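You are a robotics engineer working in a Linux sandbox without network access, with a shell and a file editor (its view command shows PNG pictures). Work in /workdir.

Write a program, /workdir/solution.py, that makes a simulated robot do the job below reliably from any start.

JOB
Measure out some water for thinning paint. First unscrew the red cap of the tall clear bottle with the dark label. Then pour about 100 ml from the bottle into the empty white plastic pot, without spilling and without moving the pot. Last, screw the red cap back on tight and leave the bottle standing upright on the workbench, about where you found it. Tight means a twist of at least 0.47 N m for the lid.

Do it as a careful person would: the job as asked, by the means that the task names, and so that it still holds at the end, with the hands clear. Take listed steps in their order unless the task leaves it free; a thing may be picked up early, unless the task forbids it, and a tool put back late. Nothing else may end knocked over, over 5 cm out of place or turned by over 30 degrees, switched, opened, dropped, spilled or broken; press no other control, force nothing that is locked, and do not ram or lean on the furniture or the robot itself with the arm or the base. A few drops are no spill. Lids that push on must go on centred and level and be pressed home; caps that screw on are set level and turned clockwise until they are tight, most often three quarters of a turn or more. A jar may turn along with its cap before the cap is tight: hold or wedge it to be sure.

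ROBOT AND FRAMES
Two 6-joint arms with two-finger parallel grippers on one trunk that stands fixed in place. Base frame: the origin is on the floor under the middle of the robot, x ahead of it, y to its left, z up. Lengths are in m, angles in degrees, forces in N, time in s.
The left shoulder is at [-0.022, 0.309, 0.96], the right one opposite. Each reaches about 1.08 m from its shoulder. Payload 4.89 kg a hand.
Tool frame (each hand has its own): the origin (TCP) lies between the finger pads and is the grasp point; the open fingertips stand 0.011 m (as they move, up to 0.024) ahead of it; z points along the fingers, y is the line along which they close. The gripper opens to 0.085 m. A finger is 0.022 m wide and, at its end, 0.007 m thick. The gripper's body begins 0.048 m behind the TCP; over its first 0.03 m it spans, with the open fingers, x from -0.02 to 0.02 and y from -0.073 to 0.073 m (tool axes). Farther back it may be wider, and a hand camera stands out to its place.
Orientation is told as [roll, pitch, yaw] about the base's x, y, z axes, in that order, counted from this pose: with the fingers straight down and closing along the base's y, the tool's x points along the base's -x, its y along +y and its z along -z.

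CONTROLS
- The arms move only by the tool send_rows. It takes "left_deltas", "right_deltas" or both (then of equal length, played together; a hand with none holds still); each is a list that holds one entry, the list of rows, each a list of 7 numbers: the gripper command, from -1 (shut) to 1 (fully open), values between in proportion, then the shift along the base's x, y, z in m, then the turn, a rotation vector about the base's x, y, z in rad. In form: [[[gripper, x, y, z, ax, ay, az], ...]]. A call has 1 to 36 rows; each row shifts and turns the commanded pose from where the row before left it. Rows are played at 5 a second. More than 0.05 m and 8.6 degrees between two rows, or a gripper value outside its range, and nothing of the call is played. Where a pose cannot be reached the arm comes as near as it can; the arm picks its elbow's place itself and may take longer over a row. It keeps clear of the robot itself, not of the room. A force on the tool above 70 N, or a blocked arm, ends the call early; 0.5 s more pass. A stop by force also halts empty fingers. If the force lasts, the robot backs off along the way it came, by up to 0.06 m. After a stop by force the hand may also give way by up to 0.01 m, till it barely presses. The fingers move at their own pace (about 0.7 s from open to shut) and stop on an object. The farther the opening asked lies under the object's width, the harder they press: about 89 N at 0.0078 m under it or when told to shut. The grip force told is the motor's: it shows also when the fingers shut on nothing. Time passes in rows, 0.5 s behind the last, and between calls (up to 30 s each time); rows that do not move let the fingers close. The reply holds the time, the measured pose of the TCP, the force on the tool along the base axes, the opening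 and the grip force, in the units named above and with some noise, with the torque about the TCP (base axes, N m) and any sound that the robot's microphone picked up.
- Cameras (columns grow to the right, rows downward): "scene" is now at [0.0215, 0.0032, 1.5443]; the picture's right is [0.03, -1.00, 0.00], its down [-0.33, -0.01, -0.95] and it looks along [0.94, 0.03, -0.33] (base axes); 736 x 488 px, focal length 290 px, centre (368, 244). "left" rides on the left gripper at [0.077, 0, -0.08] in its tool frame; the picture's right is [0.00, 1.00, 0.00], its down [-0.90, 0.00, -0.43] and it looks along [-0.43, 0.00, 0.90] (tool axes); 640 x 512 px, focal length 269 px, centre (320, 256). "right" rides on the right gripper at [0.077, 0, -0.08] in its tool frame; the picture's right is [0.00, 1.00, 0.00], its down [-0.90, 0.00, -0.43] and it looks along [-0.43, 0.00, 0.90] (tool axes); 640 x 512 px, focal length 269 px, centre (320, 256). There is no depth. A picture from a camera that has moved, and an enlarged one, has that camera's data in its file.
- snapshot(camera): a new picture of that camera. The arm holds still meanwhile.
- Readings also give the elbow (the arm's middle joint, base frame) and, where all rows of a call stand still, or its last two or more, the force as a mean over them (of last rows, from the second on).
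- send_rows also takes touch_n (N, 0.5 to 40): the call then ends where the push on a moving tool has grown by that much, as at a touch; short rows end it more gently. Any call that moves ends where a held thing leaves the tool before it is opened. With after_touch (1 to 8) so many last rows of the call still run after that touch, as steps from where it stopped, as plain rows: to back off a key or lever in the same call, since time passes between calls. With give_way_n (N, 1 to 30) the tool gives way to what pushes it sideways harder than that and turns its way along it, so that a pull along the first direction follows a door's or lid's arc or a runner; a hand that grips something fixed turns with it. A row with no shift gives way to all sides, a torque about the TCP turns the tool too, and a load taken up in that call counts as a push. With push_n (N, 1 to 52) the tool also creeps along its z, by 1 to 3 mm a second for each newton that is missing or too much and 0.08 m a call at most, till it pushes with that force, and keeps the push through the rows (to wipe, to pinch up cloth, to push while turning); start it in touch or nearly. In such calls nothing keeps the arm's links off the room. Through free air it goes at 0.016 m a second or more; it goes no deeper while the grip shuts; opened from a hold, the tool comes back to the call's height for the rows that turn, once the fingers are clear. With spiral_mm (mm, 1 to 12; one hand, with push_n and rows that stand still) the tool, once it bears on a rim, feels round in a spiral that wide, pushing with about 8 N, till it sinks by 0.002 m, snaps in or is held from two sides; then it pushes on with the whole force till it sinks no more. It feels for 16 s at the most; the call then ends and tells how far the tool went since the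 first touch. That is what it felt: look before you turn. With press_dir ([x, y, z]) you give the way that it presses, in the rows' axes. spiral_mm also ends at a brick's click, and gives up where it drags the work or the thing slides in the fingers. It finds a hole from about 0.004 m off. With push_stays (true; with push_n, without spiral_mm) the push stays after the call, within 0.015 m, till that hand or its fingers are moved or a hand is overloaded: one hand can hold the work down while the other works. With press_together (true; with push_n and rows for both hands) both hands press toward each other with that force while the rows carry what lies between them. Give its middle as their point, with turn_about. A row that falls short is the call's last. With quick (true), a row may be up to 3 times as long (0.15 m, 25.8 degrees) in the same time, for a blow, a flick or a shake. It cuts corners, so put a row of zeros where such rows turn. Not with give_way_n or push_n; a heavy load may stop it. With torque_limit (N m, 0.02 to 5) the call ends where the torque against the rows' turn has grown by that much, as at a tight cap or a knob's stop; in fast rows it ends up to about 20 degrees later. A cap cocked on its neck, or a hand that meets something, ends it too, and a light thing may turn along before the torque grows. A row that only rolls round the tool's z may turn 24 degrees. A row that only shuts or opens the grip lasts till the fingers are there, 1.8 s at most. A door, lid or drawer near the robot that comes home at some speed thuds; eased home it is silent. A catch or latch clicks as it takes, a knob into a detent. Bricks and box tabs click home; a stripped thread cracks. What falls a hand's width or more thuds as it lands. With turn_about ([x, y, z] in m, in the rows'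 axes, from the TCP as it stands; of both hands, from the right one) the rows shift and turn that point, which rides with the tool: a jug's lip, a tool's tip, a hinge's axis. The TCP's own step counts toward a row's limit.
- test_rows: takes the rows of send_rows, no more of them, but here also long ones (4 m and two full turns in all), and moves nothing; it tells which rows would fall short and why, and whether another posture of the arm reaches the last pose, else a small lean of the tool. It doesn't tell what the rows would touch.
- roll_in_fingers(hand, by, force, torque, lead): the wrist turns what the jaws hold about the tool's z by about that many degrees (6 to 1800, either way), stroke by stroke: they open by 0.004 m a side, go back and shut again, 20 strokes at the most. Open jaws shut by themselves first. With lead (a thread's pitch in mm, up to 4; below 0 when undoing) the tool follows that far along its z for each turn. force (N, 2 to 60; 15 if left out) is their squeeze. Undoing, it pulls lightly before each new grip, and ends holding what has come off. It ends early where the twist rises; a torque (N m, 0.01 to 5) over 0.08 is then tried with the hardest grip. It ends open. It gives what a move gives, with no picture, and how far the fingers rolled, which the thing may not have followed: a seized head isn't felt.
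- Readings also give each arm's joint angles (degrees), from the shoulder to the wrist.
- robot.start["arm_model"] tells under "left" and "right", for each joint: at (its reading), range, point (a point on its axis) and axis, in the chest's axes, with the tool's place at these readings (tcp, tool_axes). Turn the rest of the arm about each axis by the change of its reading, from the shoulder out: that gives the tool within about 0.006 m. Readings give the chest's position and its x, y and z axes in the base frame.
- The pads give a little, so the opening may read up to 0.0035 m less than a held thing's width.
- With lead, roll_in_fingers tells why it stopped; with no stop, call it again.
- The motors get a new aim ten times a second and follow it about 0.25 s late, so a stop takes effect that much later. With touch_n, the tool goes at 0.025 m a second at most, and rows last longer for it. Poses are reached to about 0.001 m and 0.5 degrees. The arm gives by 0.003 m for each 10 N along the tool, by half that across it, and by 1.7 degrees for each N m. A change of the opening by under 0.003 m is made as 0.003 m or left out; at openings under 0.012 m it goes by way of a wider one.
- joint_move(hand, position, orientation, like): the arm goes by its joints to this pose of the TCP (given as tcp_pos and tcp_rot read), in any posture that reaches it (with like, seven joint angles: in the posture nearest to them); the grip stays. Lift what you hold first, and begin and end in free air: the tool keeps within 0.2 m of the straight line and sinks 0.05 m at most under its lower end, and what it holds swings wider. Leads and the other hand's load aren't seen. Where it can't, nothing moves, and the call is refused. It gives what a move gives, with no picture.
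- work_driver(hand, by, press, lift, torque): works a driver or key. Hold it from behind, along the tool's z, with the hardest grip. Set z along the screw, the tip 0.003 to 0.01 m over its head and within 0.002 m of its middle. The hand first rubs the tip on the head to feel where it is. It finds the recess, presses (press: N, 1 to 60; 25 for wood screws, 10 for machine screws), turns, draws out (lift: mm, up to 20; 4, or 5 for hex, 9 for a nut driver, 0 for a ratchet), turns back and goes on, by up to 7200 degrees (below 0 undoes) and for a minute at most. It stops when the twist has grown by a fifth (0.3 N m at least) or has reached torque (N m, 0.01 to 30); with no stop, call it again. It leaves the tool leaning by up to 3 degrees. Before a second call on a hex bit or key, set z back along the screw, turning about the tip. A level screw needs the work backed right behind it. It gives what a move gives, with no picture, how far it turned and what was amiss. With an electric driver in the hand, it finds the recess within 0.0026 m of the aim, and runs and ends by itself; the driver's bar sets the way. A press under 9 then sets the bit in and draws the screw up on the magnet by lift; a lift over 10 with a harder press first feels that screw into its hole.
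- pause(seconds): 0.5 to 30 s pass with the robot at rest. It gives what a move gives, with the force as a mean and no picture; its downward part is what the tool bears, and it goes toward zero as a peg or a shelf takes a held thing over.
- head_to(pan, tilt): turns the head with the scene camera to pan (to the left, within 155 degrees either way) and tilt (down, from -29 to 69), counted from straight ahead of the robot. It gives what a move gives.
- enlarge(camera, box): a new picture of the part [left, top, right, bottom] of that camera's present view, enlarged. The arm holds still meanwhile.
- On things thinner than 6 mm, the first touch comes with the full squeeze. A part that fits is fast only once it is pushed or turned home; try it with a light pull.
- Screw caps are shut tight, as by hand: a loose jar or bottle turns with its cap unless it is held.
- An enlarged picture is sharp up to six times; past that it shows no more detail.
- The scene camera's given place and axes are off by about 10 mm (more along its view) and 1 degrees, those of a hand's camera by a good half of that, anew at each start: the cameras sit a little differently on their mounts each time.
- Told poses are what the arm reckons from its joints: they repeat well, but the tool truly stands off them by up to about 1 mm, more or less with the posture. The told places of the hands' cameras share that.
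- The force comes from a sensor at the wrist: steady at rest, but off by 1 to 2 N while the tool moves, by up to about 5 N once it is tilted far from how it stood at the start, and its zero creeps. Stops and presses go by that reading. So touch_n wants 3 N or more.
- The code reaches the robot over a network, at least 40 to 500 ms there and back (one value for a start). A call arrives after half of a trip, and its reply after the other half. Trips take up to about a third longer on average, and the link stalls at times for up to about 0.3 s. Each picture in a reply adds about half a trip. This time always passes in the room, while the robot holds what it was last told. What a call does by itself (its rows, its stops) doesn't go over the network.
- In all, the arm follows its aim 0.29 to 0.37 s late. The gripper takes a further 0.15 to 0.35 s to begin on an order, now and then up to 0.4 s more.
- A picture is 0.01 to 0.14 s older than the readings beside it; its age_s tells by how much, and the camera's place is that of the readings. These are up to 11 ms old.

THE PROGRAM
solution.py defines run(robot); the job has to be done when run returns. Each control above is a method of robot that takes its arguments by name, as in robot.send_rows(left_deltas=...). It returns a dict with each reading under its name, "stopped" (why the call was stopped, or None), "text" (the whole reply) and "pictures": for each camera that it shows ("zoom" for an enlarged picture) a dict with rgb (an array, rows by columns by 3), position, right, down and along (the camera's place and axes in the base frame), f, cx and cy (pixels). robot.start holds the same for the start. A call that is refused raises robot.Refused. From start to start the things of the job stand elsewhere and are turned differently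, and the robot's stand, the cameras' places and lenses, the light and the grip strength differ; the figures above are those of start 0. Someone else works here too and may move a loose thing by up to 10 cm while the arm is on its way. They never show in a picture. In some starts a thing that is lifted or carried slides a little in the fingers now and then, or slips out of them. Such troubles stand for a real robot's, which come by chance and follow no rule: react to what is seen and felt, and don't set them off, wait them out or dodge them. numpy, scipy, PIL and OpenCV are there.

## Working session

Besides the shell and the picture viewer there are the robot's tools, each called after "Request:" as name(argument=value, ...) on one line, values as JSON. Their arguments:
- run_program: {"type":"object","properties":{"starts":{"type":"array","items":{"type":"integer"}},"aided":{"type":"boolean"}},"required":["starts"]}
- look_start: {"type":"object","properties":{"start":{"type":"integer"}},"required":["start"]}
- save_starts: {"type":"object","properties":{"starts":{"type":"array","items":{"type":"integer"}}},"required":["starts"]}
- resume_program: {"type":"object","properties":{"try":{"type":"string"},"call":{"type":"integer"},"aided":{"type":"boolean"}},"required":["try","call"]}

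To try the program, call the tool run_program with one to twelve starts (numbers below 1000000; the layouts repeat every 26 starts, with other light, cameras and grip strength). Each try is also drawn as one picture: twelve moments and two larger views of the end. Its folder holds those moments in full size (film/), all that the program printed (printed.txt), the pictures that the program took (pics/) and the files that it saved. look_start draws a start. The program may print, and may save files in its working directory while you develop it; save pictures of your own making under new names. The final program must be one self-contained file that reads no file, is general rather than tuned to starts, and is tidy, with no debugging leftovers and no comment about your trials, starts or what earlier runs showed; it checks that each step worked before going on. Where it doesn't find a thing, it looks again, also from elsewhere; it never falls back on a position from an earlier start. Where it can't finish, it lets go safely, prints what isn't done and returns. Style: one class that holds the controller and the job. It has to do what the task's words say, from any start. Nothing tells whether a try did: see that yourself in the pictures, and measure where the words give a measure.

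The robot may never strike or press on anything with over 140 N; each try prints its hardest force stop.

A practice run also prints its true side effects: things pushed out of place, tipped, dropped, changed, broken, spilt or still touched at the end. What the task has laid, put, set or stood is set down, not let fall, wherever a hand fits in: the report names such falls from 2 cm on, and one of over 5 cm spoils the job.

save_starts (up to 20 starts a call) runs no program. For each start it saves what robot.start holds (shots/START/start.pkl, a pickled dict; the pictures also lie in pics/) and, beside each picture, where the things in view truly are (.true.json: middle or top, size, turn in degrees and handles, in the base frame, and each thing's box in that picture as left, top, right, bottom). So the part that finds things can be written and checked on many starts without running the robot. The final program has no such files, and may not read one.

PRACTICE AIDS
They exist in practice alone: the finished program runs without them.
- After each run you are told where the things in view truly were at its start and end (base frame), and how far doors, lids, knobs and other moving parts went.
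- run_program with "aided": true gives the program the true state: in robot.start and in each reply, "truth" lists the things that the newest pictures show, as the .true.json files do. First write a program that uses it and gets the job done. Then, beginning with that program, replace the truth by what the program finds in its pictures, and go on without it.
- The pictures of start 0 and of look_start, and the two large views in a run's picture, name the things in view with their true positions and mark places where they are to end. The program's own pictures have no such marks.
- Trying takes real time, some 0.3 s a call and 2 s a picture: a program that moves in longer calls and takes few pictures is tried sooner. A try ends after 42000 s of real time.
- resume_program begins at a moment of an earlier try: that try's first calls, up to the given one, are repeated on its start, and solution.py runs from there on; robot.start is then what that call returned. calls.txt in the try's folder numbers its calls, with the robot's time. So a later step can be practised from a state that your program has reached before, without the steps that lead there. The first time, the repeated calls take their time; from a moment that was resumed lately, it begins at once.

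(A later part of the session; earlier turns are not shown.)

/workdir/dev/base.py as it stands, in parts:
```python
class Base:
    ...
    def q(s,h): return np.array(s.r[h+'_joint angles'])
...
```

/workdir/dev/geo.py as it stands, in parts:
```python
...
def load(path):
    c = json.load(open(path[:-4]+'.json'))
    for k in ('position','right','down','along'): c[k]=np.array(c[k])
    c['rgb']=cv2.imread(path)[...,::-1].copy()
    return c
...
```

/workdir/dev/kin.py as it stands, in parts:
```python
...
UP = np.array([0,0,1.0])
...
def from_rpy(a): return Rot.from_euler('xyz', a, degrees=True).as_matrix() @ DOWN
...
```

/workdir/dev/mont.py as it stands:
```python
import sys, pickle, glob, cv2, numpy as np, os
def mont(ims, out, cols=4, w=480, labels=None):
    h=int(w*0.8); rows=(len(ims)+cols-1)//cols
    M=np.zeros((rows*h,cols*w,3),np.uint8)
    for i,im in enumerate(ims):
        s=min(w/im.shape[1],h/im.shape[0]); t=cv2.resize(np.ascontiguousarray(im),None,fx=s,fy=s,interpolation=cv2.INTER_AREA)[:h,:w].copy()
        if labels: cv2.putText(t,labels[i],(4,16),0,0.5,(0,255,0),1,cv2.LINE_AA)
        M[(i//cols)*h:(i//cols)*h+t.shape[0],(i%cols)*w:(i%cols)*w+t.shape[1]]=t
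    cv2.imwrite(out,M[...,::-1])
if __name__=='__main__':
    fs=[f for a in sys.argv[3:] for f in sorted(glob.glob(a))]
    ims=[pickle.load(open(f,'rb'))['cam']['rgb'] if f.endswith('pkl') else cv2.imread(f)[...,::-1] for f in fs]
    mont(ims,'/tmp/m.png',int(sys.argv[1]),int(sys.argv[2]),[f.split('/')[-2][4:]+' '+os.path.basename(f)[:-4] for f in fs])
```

View /tmp/m.png

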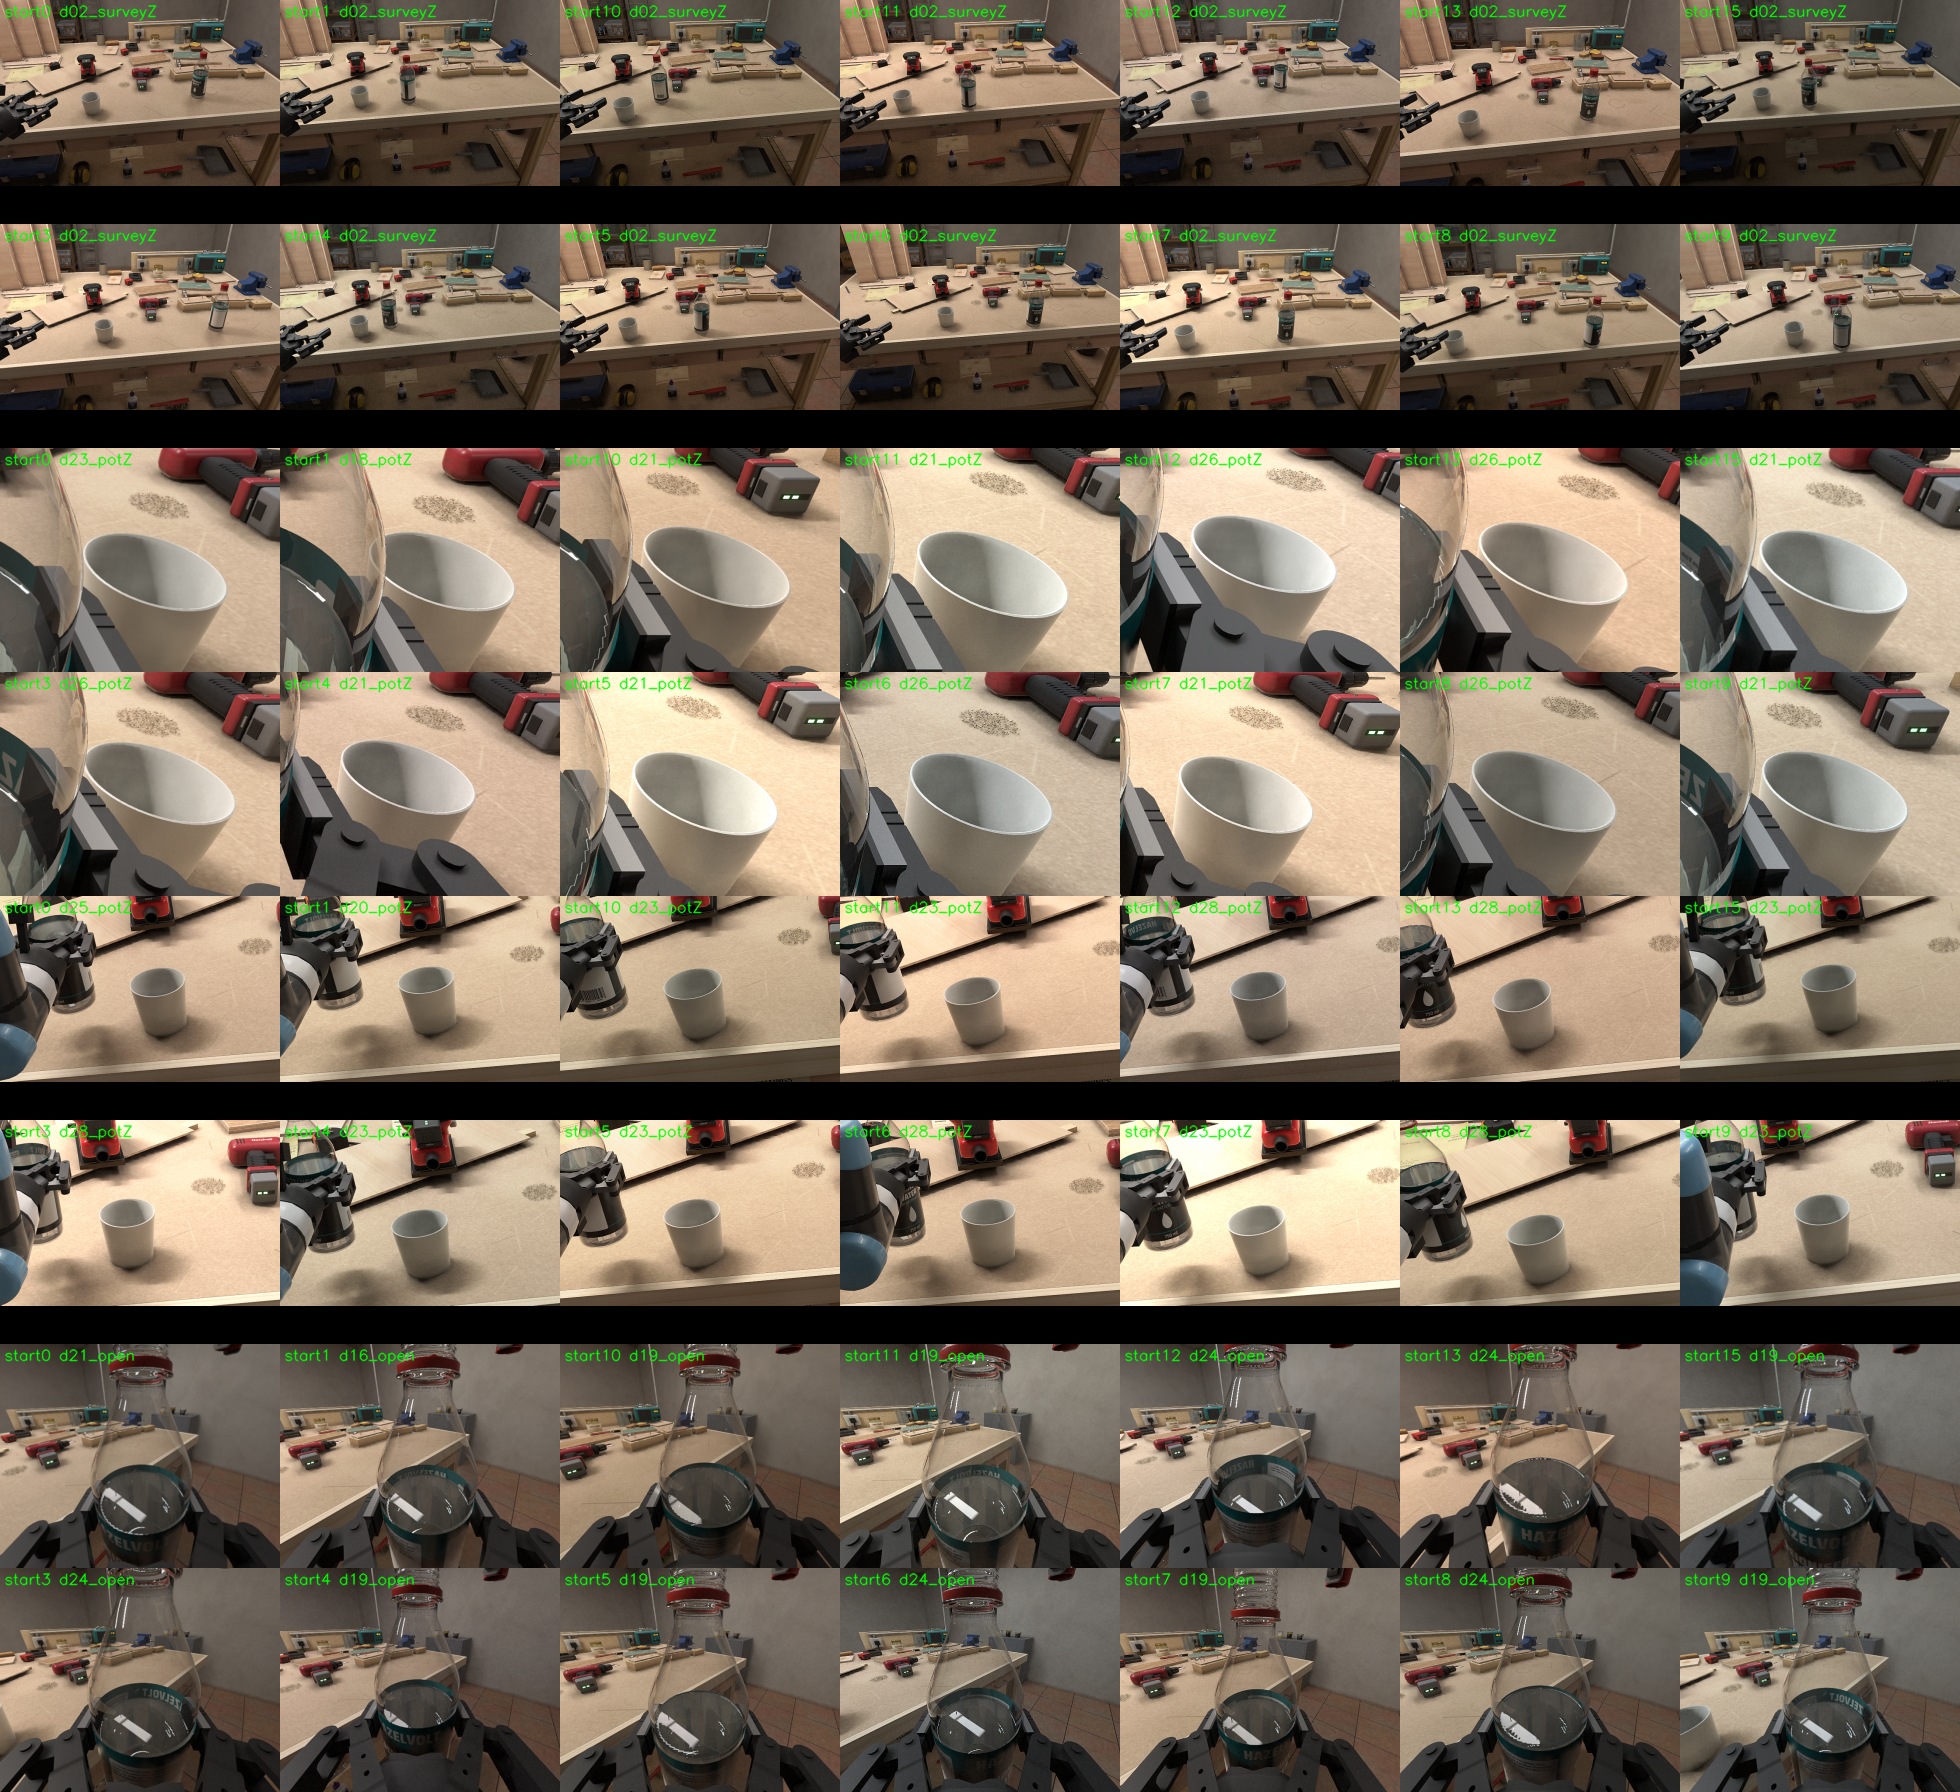

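```bash
cd /workdir/runs; for s in 00[67]_*; do echo -n "${s:9} : "; python3 - <<E
import re
o=[]
for l in open('$s/printed.txt'):
    m=re.match(r'\s*([\d.]+)\s+\d+ (\S+)\s+(\S+)\s+dei@l.*?F\[[^,]+, [^,]+, ([-\d.]+)\].*?(?:lid \[[^,]+, [^,]+, ([\d.]+)\])?',l)
    z=re.search(r'lid \[[^,]+, [^,]+, ([\d.]+)\]',l)
    if m and m[3] in('grip','weigh','lift','carry'): o.append(f"{m[2][0]}{m[3][0]} {m[4]}"+(f"({z[1][3:]})" if z and m[2][0]=='p' else ''))
print(' '.join(o))
E
done; cd ..; python3 dev/mont.py 4 480 runs/007_start{5,13,8,3}/d06_nearZ.pkl runs/007_start{5,13,8,3}/d05_near.pkl >/dev/null;  python3 dev/mont.py 4 480 runs/007_start{5,13,8,3,12,10,6,7}/d05_near.pkl
```

```text
0 : sg -5.33 sw -11.4 pw -11.61(47) sw -8.01 pw -5.56(45) sw -5.7 sw -5.48 sl -11.7 sc -12.0
1 : sg -0.18 sw -6.1 pw -6.23(46) sw -2.27 pw -0.69(45) sw -0.8 sw -0.71 sl -6.4 sc -6.3
10 : sg 5.77 sw -0.2 pw -0.28(48) sw 3.43 pw 5.71(45) pw 5.73(45) sw 5.4 sw 7.03 sl -0.5 pl -0.46(74) sc -1.6
11 : sg -2.85 sw -8.7 pw -8.66(47) sw -3.98 pw -3.39(45) pw -3.4(45) sw -3.1 sw -2.87 sl -8.9 pl -8.87(74) sc -6.6
12 : sg -1.78 sw -7.5 pw -7.06(47) sw -4.07 pw -1.98(45) pw -1.98(45) sw -2.0 sw -1.67 sl -7.2 pl -7.09(74) sc -7.2
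13 : sg 0.2 sw -5.8 pw -5.83(47) sw -2.66 pw -0.47(45) pw -0.45(45) sw -0.3 sw 0.27 sl -6.6 pl -6.55(74) sc -6.1
15 : sg -1.48 sw -7.3 pw -7.24(47) sw -3.19 pw -1.36(45) pw -1.36(45) sw -1.5 sw -1.47 sl -7.0 pl -6.92(73) sc -7.6
3 : sg -0.49 sw -5.7 pw -5.7(48) sw -2.23 pw -0.35(45) pw -0.31(45) sw -0.4 sw -0.35 sl -5.7 pl -5.56(74) sc -5.4
4 : sg -1.46 sw -7.6 pw -7.34(47) sw -3.83 pw -1.94(45) pw -1.97(45) sw -1.4 sw -1.46 sl -8.5 pl -8.22(75) sc -7.2
5 : sg 3.97 sw -2.0 pw -2.43(47) sw 2.15 pw 4.82(45) pw 4.84(45) sw 4.8 sw 4.88 sl -2.0 pl -2.07(72) sc -2.7
6 : sg -0.42 sw -5.6 pw -5.83(48) sw -2.26 pw 0.14(45) pw 0.18(45) sw -0.3 sw -0.21 sl -6.3 pl -6.28(73) sc -5.9
7 : sg -1.12 sw -6.1 pw -6.67(47) sw -3.1 pw -1.41(45) pw -1.41(45) sw -1.5 sw -0.87 sl -7.0 pl -6.88(73) sc -6.2
8 : sg 2.32 sw -3.5 pw -3.75(47) sw 0.75 pw 1.69(45) pw 1.71(45) sw 2.0 sw 1.94 sl -4.2 pl -3.94(73) sc -3.5
9 : sg -0.96 sw -6.6 pw -6.61(48) sw -2.72 pw -0.89(45) pw -0.9(45) sw -0.9 sw -1.51 sl -7.0 pl -6.92(74) sc -6.4
```

View /tmp/m.png

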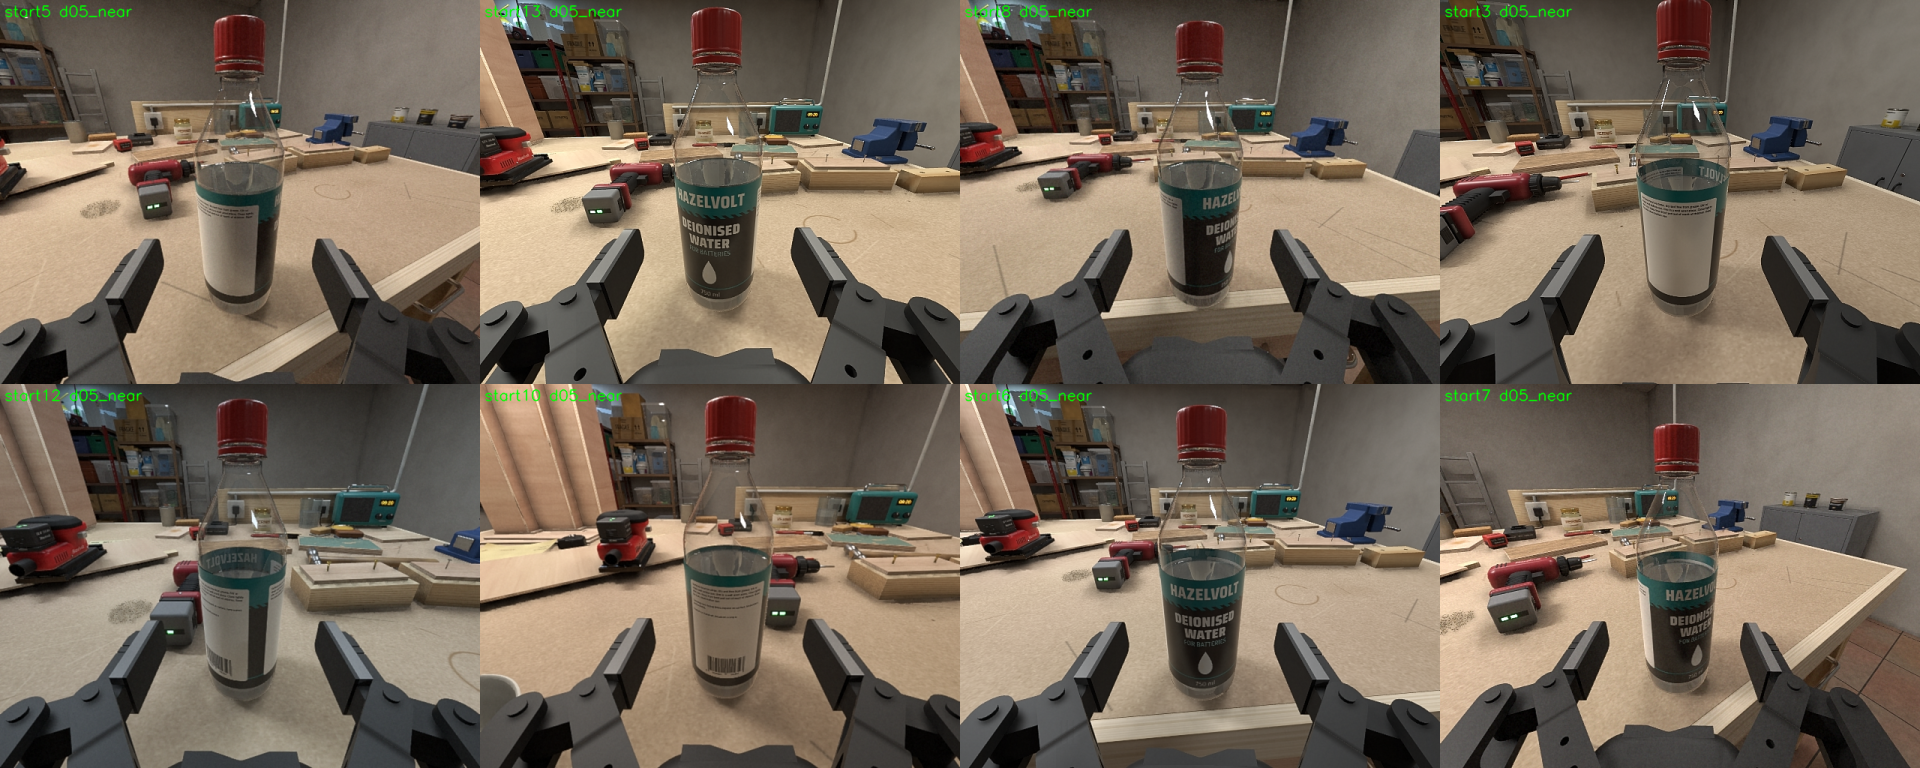

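```bash
cd /workdir; cat > /tmp/f.py <<'E'
import pickle,glob,numpy as np,cv2,sys
sys.path.insert(0,'dev')
from mont import mont
ims=[]
for s in (7,6,4,3):
    d=f'runs/007_start{s}'
    for f in [glob.glob(d+'/d*surveyZ.pkl')[0]]+sorted(glob.glob(d+'/d*potZ.pkl')):
        c=pickle.load(open(f,'rb'))['cam']; a=cv2.GaussianBlur(c['rgb'].astype(np.float32),(0,0),1.0)+8
        g=np.log(a[...,2]/a[...,0]); m=np.median(g[a.sum(-1)>np.percentile(a.sum(-1),60)])
        ims.append(np.repeat(np.clip(80+(g-m)*600,0,255).astype(np.uint8)[...,None],3,2))
        if s==7: print(c['rgb'].shape,c['f'])
    ims.append(pickle.load(open(glob.glob(d+'/d*neckZ.pkl')[0],'rb'))['cam']['rgb'])
mont(ims,'/tmp/m.png',4,440)
E
python3 /tmp/f.py
```

```text
(488, 736, 3) 551.4
(512, 640, 3) 866.7
(488, 736, 3) 1535.3
```

View /tmp/m.png

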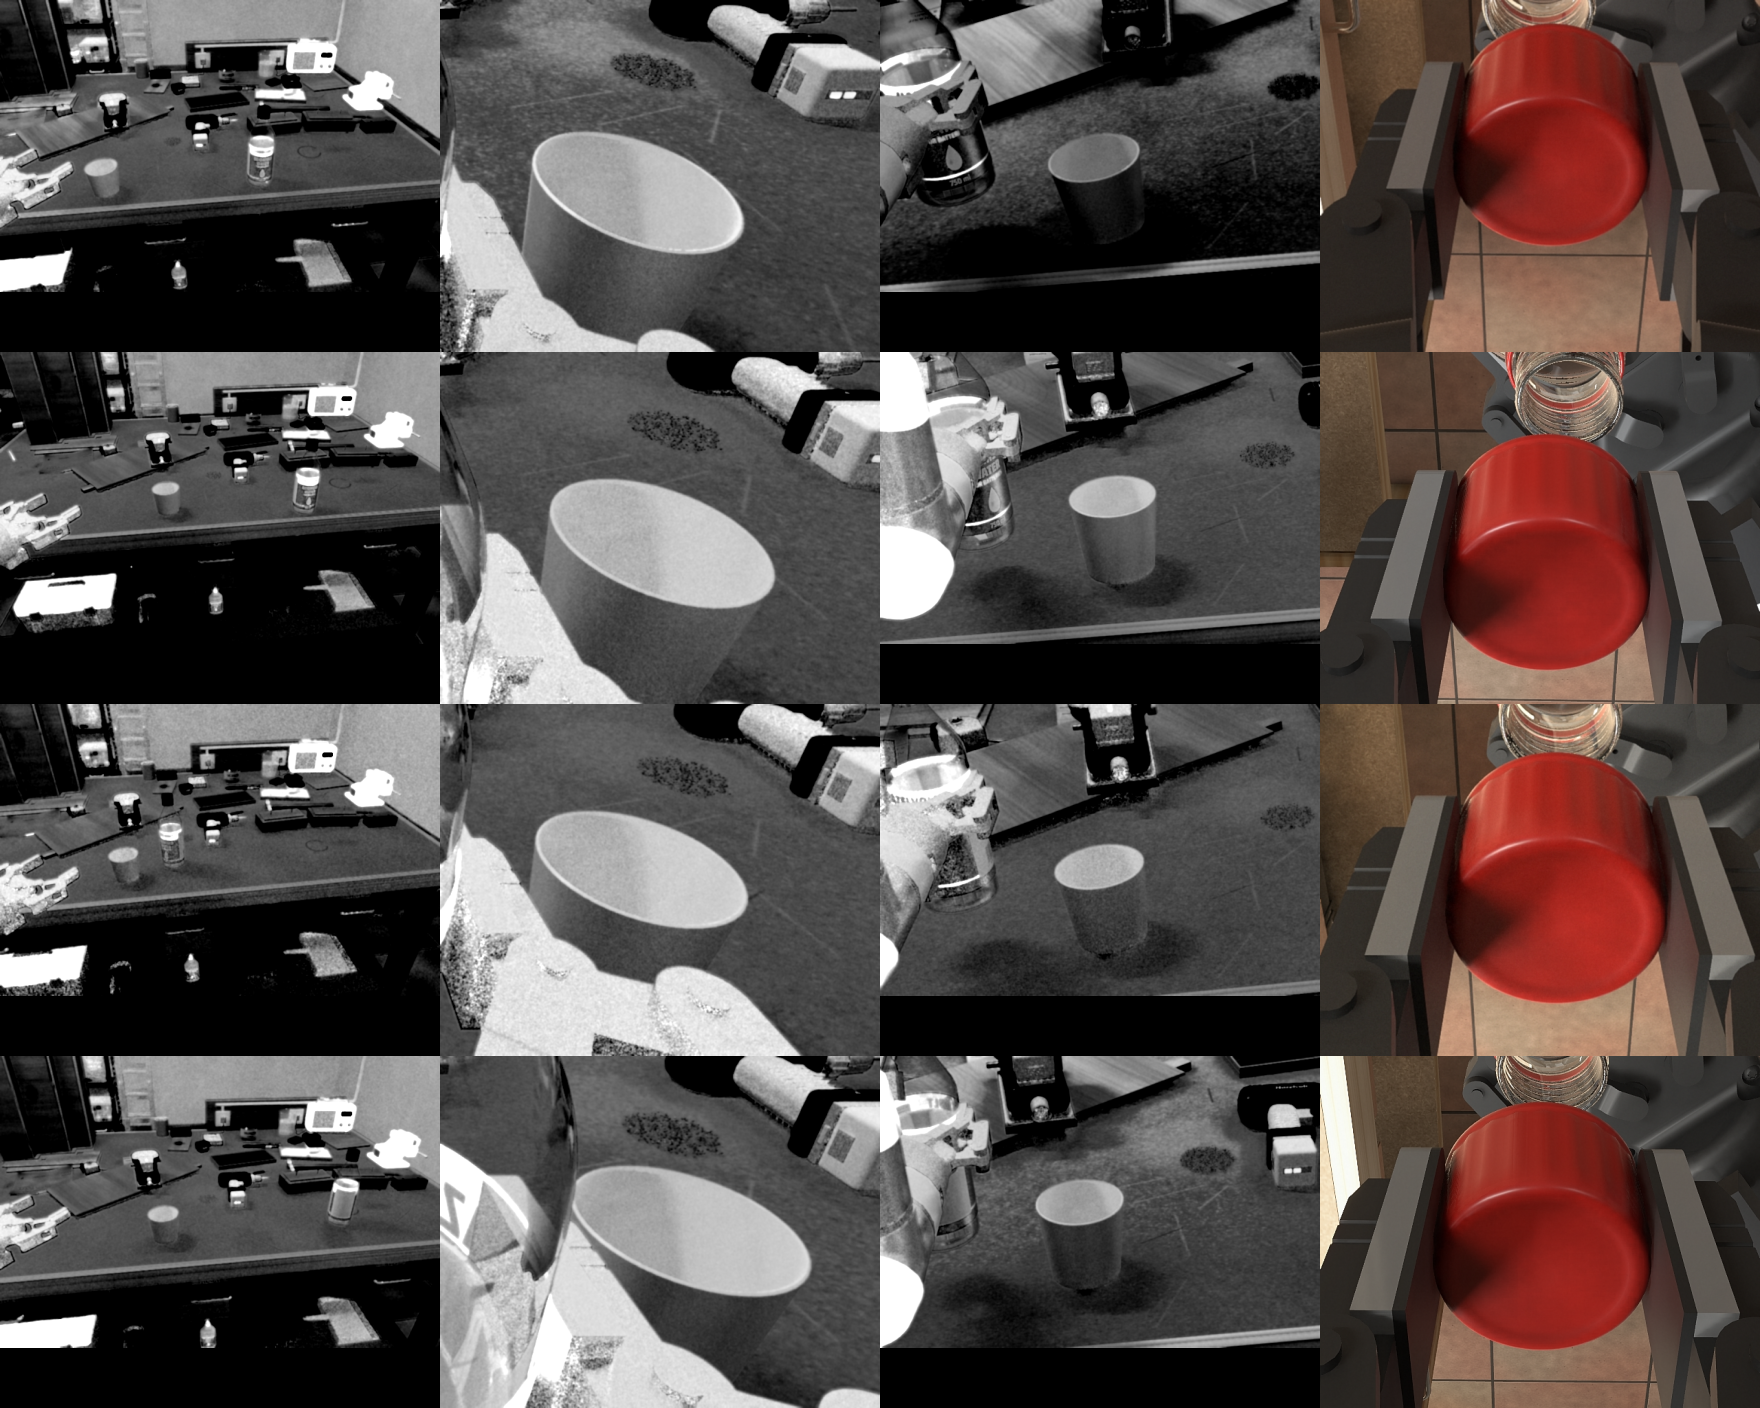

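```bash
cd /workdir; cat > dev/vis.py <<'E'
def project(pic, points):
    """Pixel places of points that are given in the base frame."""
    d = np.asarray(points) - pic["position"]
    depth = np.maximum(d @ pic["along"], 1e-3)
    return np.stack([pic["cx"] + pic["f"] * (d @ pic["right"]) / depth,
                     pic["cy"] + pic["f"] * (d @ pic["down"]) / depth], -1)


def sample(image, pixels):
    """Values of a one-channel image at an (n, m, 2) array of pixel places."""
    pixels = (pixels - 0.5).astype(np.float32)
    return np.concatenate([cv2.remap(image, pixels[i:i + 30000], None, cv2.INTER_LINEAR,
                                     borderMode=cv2.BORDER_REPLICATE)
                           for i in range(0, len(pixels), 30000)])


def channels(pic):
    return cv2.split(cv2.GaussianBlur(np.asarray(pic["rgb"], np.float32), (0, 0), 0.7))


def redness(pic):
    r, g, b = channels(pic)
    return np.clip((r - 1.55 * np.maximum(g, b)) / (r + 12) / 0.3, 0, 1)


def tealness(pic):
    r, g, b = channels(pic)
    return np.clip((np.minimum(g, b) - 1.1 * r) / (g + 12) / 0.25, 0, 1)


def greyness(pic):
    """High on white plastic, low on wood."""
    r, _, b = channels(pic)
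    return 10 * np.log((b + 8) / (r + 8))


def darkness(pic):
    return -2 * np.log(channels(pic)[0] + 30)


def rings(*profile):
    """Points on upright circles, each given as (height, radius)."""
    a = np.linspace(0, 2 * np.pi, 60, endpoint=False)
    return np.concatenate([np.c_[r * np.cos(a), r * np.sin(a), np.full_like(a, z)] for z, r in profile])


def outline(pic, solid, count=72):
    """Evenly spaced points on the outline of a convex solid, with their outward normals in the picture."""
    pixels = project(pic, solid)
    hull = ConvexHull(pixels).vertices
    hull = np.r_[hull, hull[0]]
    edges = np.diff(pixels[hull], axis=0)
    lengths = np.linalg.norm(edges, axis=1)
    ends = np.r_[0, np.cumsum(lengths)]
    at = (np.arange(count) + 0.5) * ends[-1] / count
    i = np.searchsorted(ends, at) - 1
    share = ((at - ends[i]) / lengths[i])[:, None]
    points = solid[hull[i]] * (1 - share) + solid[hull[i + 1]] * share
    return points, np.c_[edges[i, 1], -edges[i, 0]] / lengths[i, None]


def contrast(pic, image, points, normals, shifts, margin):
    """For each shift of an outline: by how much the image is higher just inside it than just outside."""
    pixels = project(pic, points + shifts[:, None])
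    step = sample(image, pixels - margin * normals) - sample(image, pixels + margin * normals)
    return np.clip(step, -1, 1).mean(1)


def fit(pic, image, solids, place, spans, seen=None):
    """Shift convex solids from `place` within the vectors `spans` till their outlines match the image.

    `seen` picks the outline points to use. Returns the place and the contrast (0 to 1) reached there.
    """
    place, spans = np.array(place, float), np.array(spans, float)
    while True:
        parts = [outline(pic, solid + place) for solid in solids]
        points, normals = (np.concatenate(p) for p in zip(*parts))
        if seen:
            chosen = seen(points - place, normals)
            points, normals = points[chosen], normals[chosen]
        moves = [np.linalg.norm(project(pic, points + 0.01 * s) - project(pic, points), axis=1).mean() * 100
                 for s in spans]
        pitch = max(max(moves) / 12, 0.15)
        counts = [int(np.clip(np.ceil(m / pitch), 3, 12)) for m in moves]
        grid = np.meshgrid(*[np.linspace(-1, 1, 2 * n + 1) for n in counts])
        shifts = np.stack(grid, -1).reshape(-1, len(spans)) @ spans
        blur = max(0.6 * pitch, 1.0)
        scores = contrast(pic, cv2.GaussianBlur(image, (0, 0), blur), points, normals, shifts, 1.5 * blur)
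        place += shifts[np.argmax(scores)]
        if pitch <= 0.15:
            return place, float(contrast(pic, image, points, normals, shifts[[np.argmax(scores)]], 3.0)[0])
        spans = spans * np.array([[min(2.5 / n, 0.6)] for n in counts])
E
cat > dev/pt.py <<'E'
import pickle,glob,numpy as np,cv2,sys,time,os
from scipy.spatial import ConvexHull
sys.path.insert(0,'/workdir/dev')
from kin import *
from mont import mont
exec(open('/workdir/dev/vis.py').read())
np.set_printoptions(precision=1,suppress=True,linewidth=200)
DIRS=sorted(glob.glob('/workdir/runs/00[67]_*'))
def L(f):
    d=pickle.load(open(f,'rb'))
    for k in('position','right','down','along'): d['cam'][k]=np.array(d['cam'][k])
    return d
def files(d,tag): return sorted(glob.glob(f'{d}/d??_{tag}.pkl'))
def pose(d,h): return np.array(d['r'][h+'_tcp_pos']),from_rpy(d['r'][h+'_tcp_rot'])
def handof(d): return min(('left','right'),key=lambda h:np.linalg.norm(pose(d,h)[0]-d['cam']['position']))
def draw(pic,solids,place,seen=None,im=None):
    im=np.ascontiguousarray(pic['rgb']).copy() if im is None else im
    for s in solids:
        p,n=outline(pic,s+place)
        if seen: p=p[seen(p-place,n)]
        for u in project(pic,p): cv2.circle(im,tuple(np.round((u-0.5)*16).astype(int)),16,(0,255,0),-1,cv2.LINE_AA,4)
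    return im
E
cat > /tmp/t.py <<'E'
exec(open('/workdir/dev/pt.py').read())
ims=[]
for D in DIRS:
  for f in files(D,'far'):
    d=L(f); h=handof(d); p,R=pose(d,h); pic=d['cam']
    tips=[np.array([[x,s*y,z] for x in(-.011,.011) for y in(.0427,.0497) for z in(-.024,.011)])@R.T for s in(1,-1)]
    seen=lambda q,n:(q@R)[:,2]>-0.02
    t=time.time(); pl,sc=fit(pic,darkness(pic),tips,p,0.018*R.T,seen)
    print(D[-7:],h,R.T@(p-pl)*1000,round(sc,2),round(time.time()-t,2))
    ims.append(draw(pic,tips,pl,seen)[250:500,110:530])
mont(ims[:12],'/tmp/m.png',4,440)
E
python3 /tmp/t.py
```

```text
_start0 right [-8.5 -0.1  9.5] 0.66 0.3
_start0 left [-1.5 -1.7  4.2] 0.54 0.21
_start1 left [ 6.8 -3.5  3.7] 0.5 0.19
start10 left [-2.3 -5.8  2.4] 0.54 0.2
start11 left [ 23.5  15.8 -13.7] 0.55 0.19
start12 right [ 0.2 -0.1  1.6] 0.57 0.2
start12 left [-1.9  4.6 -4.6] 0.51 0.19
start13 right [-3.7  1.7 -0.4] 0.6 0.19
start13 left [-0.9  1.   0.6] 0.49 0.2
start15 left [ 3.3 -0.5  3.3] 0.48 0.19
_start3 right [-4.3 -1.3  5.7] 0.59 0.26
_start3 left [-10.3  -1.5   6.5] 0.58 0.21
_start4 left [ -1.3   1.9 -12.2] 0.54 0.19
_start5 left [5.6 3.2 0.3] 0.51 0.2
_start6 right [2.5 0.2 0.7] 0.46 0.2
_start6 left [ 8.7  5.6 -3.7] 0.49 0.2
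_start7 left [-2.5 -3.   2.8] 0.4 0.21
_start8 right [ 2.4 -1.1 -6.4] 0.46 0.19
_start8 left [ 5.1  2.5 -2.1] 0.51 0.21
_start9 left [ 9.  -5.6 -5.1] 0.51 0.2
```

View /tmp/m.png

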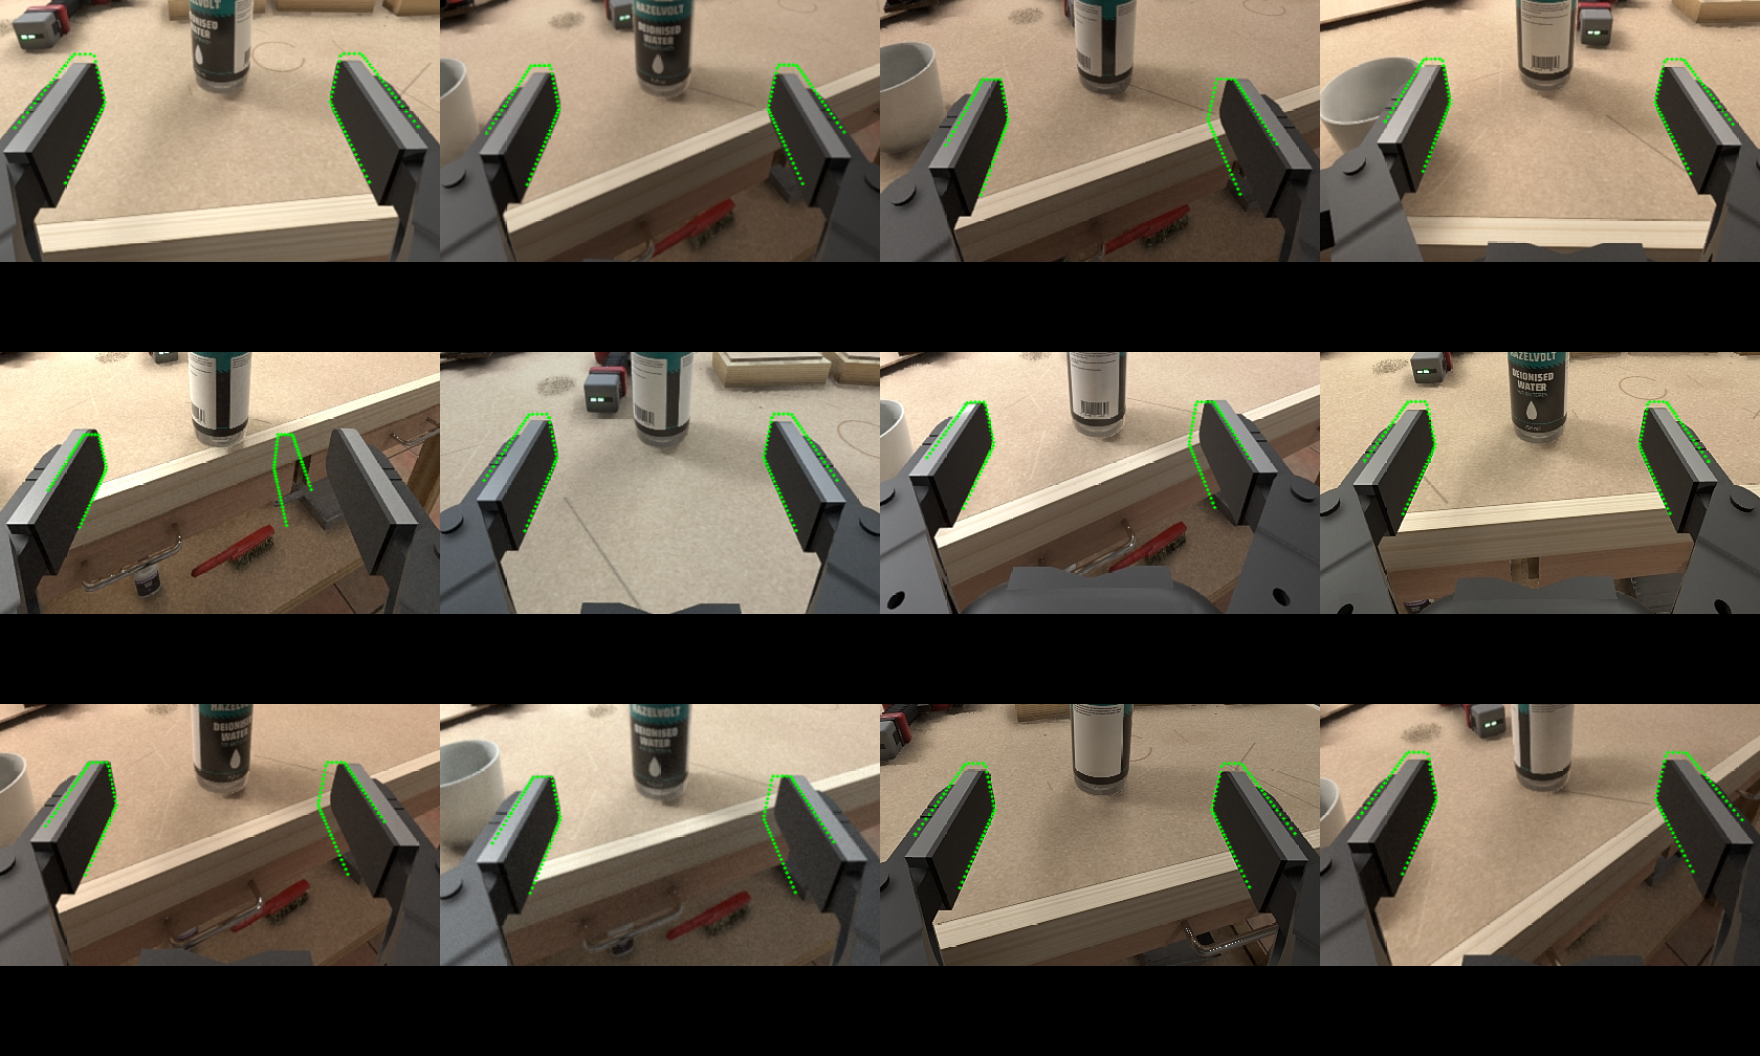

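```bash
cd /workdir; sed -i 's/return -2 \* np.log(channels(pic)\[0\] + 30)/return -2 * np.log(channels(pic)[0] + 10)/' dev/vis.py; cat > /tmp/t.py <<'E'
exec(open('/workdir/dev/pt.py').read())
ims=[]; cal={}
for D in DIRS:
  for f,g in zip(files(D,'far'),files(D,'near')):
   o=[]
   for ff in (f,g):
    d=L(ff); h=handof(d); p,R=pose(d,h); pic=d['cam']
    tips=[np.array([[x,s*.0426,z] for x in(-.011,.011) for z in(-.024,.011)])@R.T for s in(1,-1)]
    seen=lambda q,n:(q@R)[:,2]>-0.022
    pl,sc=fit(pic,darkness(pic),tips,p,0.018*R.T,seen)
    o+=[R.T@(p-pl)*1000,round(sc,2)]
   cal[D,h]=o[2]/1000
   print(D[-7:],h[0],*o)
   ims.append(draw(pic,tips,pl,seen)[250:500,110:530])
pickle.dump(cal,open('/tmp/cal.pkl','wb'))
mont(ims[:6],'/tmp/m.png',3,560)
E
python3 /tmp/t.py
```

```text
_start0 r [-6.7 -0.1 10. ] 0.98 [-6.5 -0.4 10.5] 0.98
_start0 l [ 0.1 -1.9  4.8] 0.87 [ 0.2 -1.7  5.5] 0.98
_start1 l [ 0.4 -5.8  8.2] 0.86 [ 1.5 -5.1  9.2] 0.99
start10 l [-0.8 -5.7  3.5] 0.99 [-0.3 -5.5  2.7] 0.99
start11 l [-2.6  2.5 11.3] 0.85 [-2.1  2.6 12. ] 0.95
start12 r [ 1.9 -0.2  2.5] 0.99 [ 2.3 -0.2  2.4] 0.92
start12 l [-6.9  2.4 -0. ] 0.88 [-7.3  2.5  1.5] 0.98
start13 r [-2.5  1.9  0.4] 0.98 [-1.9  1.4  0.5] 0.98
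start13 l [-5.6 -1.3  5.9] 0.94 [-5.3 -1.1  6.1] 1.0
start15 l [-1.9 -2.6  7.8] 0.88 [-1.8 -2.7  8.1] 0.99
_start3 r [-3.1 -1.4  6.4] 0.93 [-3.3 -1.3  7.2] 0.95
_start3 l [-9.8 -1.9  6.5] 0.9 [-10.   -1.9   7. ] 0.96
_start4 l [  0.    1.8 -10.3] 0.96 [ 0.5  1.9 -9.6] 0.98
_start5 l [-1.   0.6  4.7] 0.81 [0.7 0.9 5.4] 0.97
_start6 r [3.4 0.2 1.8] 0.92 [4.1 0.2 2.6] 0.99
_start6 l [3.  3.4 1.2] 0.86 [3.2 3.6 0.7] 0.97
_start7 l [ 10.3   3.7 -10.4] 0.86 [11.   3.6 -9.7] 0.98
_start8 r [ 3.2 -1.1 -5.4] 0.98 [ 2.9 -0.8 -5.3] 1.0
_start8 l [-0.2  0.4  3.3] 0.88 [-0.5  0.2  3.6] 1.0
_start9 l [ 2.3 -7.6 -1.1] 0.78 [ 2.9 -6.8  0.2] 0.92
```

View /tmp/m.png

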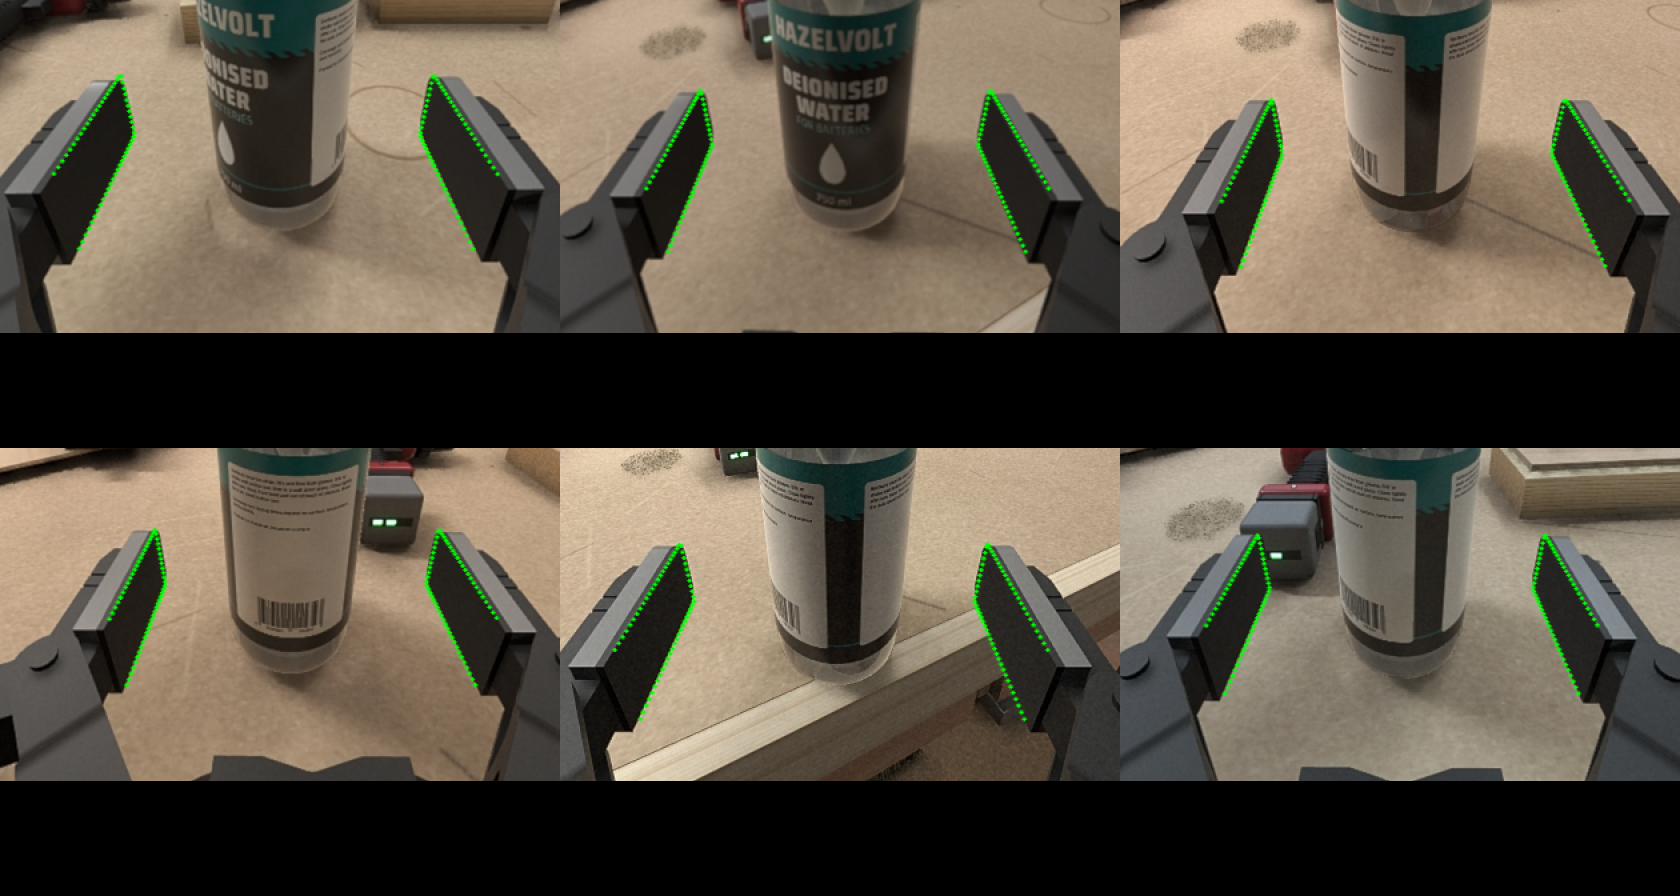

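```bash
cd /workdir; sed -i 's/return np.clip(step, -1, 1).mean(1)/return np.tanh(1.5 * step).mean(1)/' dev/vis.py; python3 /tmp/t.py >/dev/null; cat > /tmp/t2.py <<'E'
exec(open('/workdir/dev/pt.py').read())
cal=pickle.load(open('/tmp/cal.pkl','rb'))
CAP=rings((0.011,0.0158),(0.0095,0.0175),(-0.011,0.0175),(-0.019,0.0168))
ims=[]; rng=np.random.default_rng(0); E={}
for D in DIRS:
  for fs in zip(files(D,'far'),files(D,'farZ'),files(D,'near'),files(D,'nearZ')):
   o=[]
   for ff in fs:
    d=L(ff); h=handof(d); p,R=pose(d,h); pic=d['cam']; pic['position']+=R@cal[D,h]
    c=np.array(d['truth']['lid']['centre']); u=c-pic['position']; u/=np.linalg.norm(u)
    k=ff[-9:]; far='far' in k
    sp=[u*(0.06 if far else 0.025),R[:,1]*0.015,UP*0.015]
    pl,sc=fit(pic,redness(pic),[CAP],c+rng.uniform(-.7,.7,3)@sp,sp)
    e=R.T@(pl-c)*1000; o+=[e,round(sc,2)]; E.setdefault(ff.split('_')[-1],[]).append(e)
   ims.append(draw(pic,[CAP],pl))
   print(D[-7:],h[0],*o[2:])
for k,v in E.items(): print(k,np.mean(v,0),np.std(v,0))
mont(ims[:8],'/tmp/m.png',4,440)
E
python3 /tmp/t2.py
```

```text
_start0 r [-1.4 -1.8 24.8] 0.6 [19.  -1.7 19.4] 0.59 [10.  -1.4 12.7] 0.35
_start0 l [-3.7  2.3 26.6] 0.73 [ 0.9 -0.  11.5] 0.57 [0.3 0.1 8. ] 0.49
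_start1 l [ 2.1  2.6 17.5] 0.85 [3.1 1.  8.5] 0.59 [2.6 0.9 5.6] 0.47
start10 l [ 1.   2.5 19.3] 0.81 [ 4.   2.2 11.8] 0.63 [10.9  5.7 34. ] 0.45
start11 l [-0.9  0.1 22.1] 0.75 [1.3 0.2 9.1] 0.56 [ 9.3  2.2 35.5] 0.44
start12 r [-3.1  3.5 27. ] 0.65 [ 1.9  2.2 13. ] 0.59 [1.1 2.1 6.9] 0.47
start12 l [ 0.6 -3.2 21.7] 0.77 [ 8.8 -2.6 11.5] 0.52 [ 8.6 -2.7  9.3] 0.4
start13 r [-1.7 -3.3 25.2] 0.63 [10.8  0.2 38.3] 0.63 [ 1.9 -1.9  8.1] 0.48
start13 l [ 2.6  1.6 19. ] 0.84 [9.4 0.6 7.7] 0.52 [9.5 0.7 6.5] 0.4
start15 l [-2.9 -1.7 25.7] 0.75 [10.7  3.1 40.6] 0.57 [ 2.7 -0.6 11.9] 0.44
_start3 r [ 1.6  1.5 20.2] 0.75 [8.3 1.5 7.9] 0.56 [8.2 1.7 4.4] 0.38
_start3 l [ 0.9  0.1 17.7] 0.77 [ 8.1 -1.1  5.4] 0.6 [ 8.1 -0.8  5. ] 0.4
_start4 l [ 1.3 -2.3 19.4] 0.86 [ 2.9 -0.3 10.2] 0.63 [ 2.7 -0.3  7.5] 0.5
_start5 l [ 1.  -0.4 18.4] 0.84 [ 2.4 -0.3 10.1] 0.6 [ 2.  -0.1  6.4] 0.54
_start6 r [-2.9  3.3 26.5] 0.65 [ 7.4  2.9 31.9] 0.63 [1.1 0.8 7.5] 0.48
_start6 l [-0.4  0.3 18.7] 0.84 [ 8.6  2.1 31.7] 0.61 [2.1 0.6 6.8] 0.49
_start7 l [-2.6  1.3 22.3] 0.77 [ 2.7 -0.4 19.1] 0.83 [0.4 0.2 8.6] 0.57
_start8 r [-0.8 -0.4 21. ] 0.83 [ 3.2 -0.  14.4] 0.61 [ 2.2 -0.1  9.4] 0.5
_start8 l [-0.4 -1.4 20.4] 0.84 [ 3.1 -0.5 12.3] 0.61 [ 2.6 -0.6  9.4] 0.49
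_start9 l [ 0.3  0.9 22.9] 0.82 [ 2.4 -0.  11.3] 0.62 [ 2.7 -0.1  8.8] 0.53
far.pkl [-2.4  0.4 37.2] [2.1 2.  4.8]
farZ.pkl [-0.5  0.3 21.8] [1.8 2.  3.1]
near.pkl [ 6.   0.5 16.3] [ 4.4  1.5 10.4]
nearZ.pkl [ 4.5  0.3 10.6] [3.6 1.7 8.3]
```

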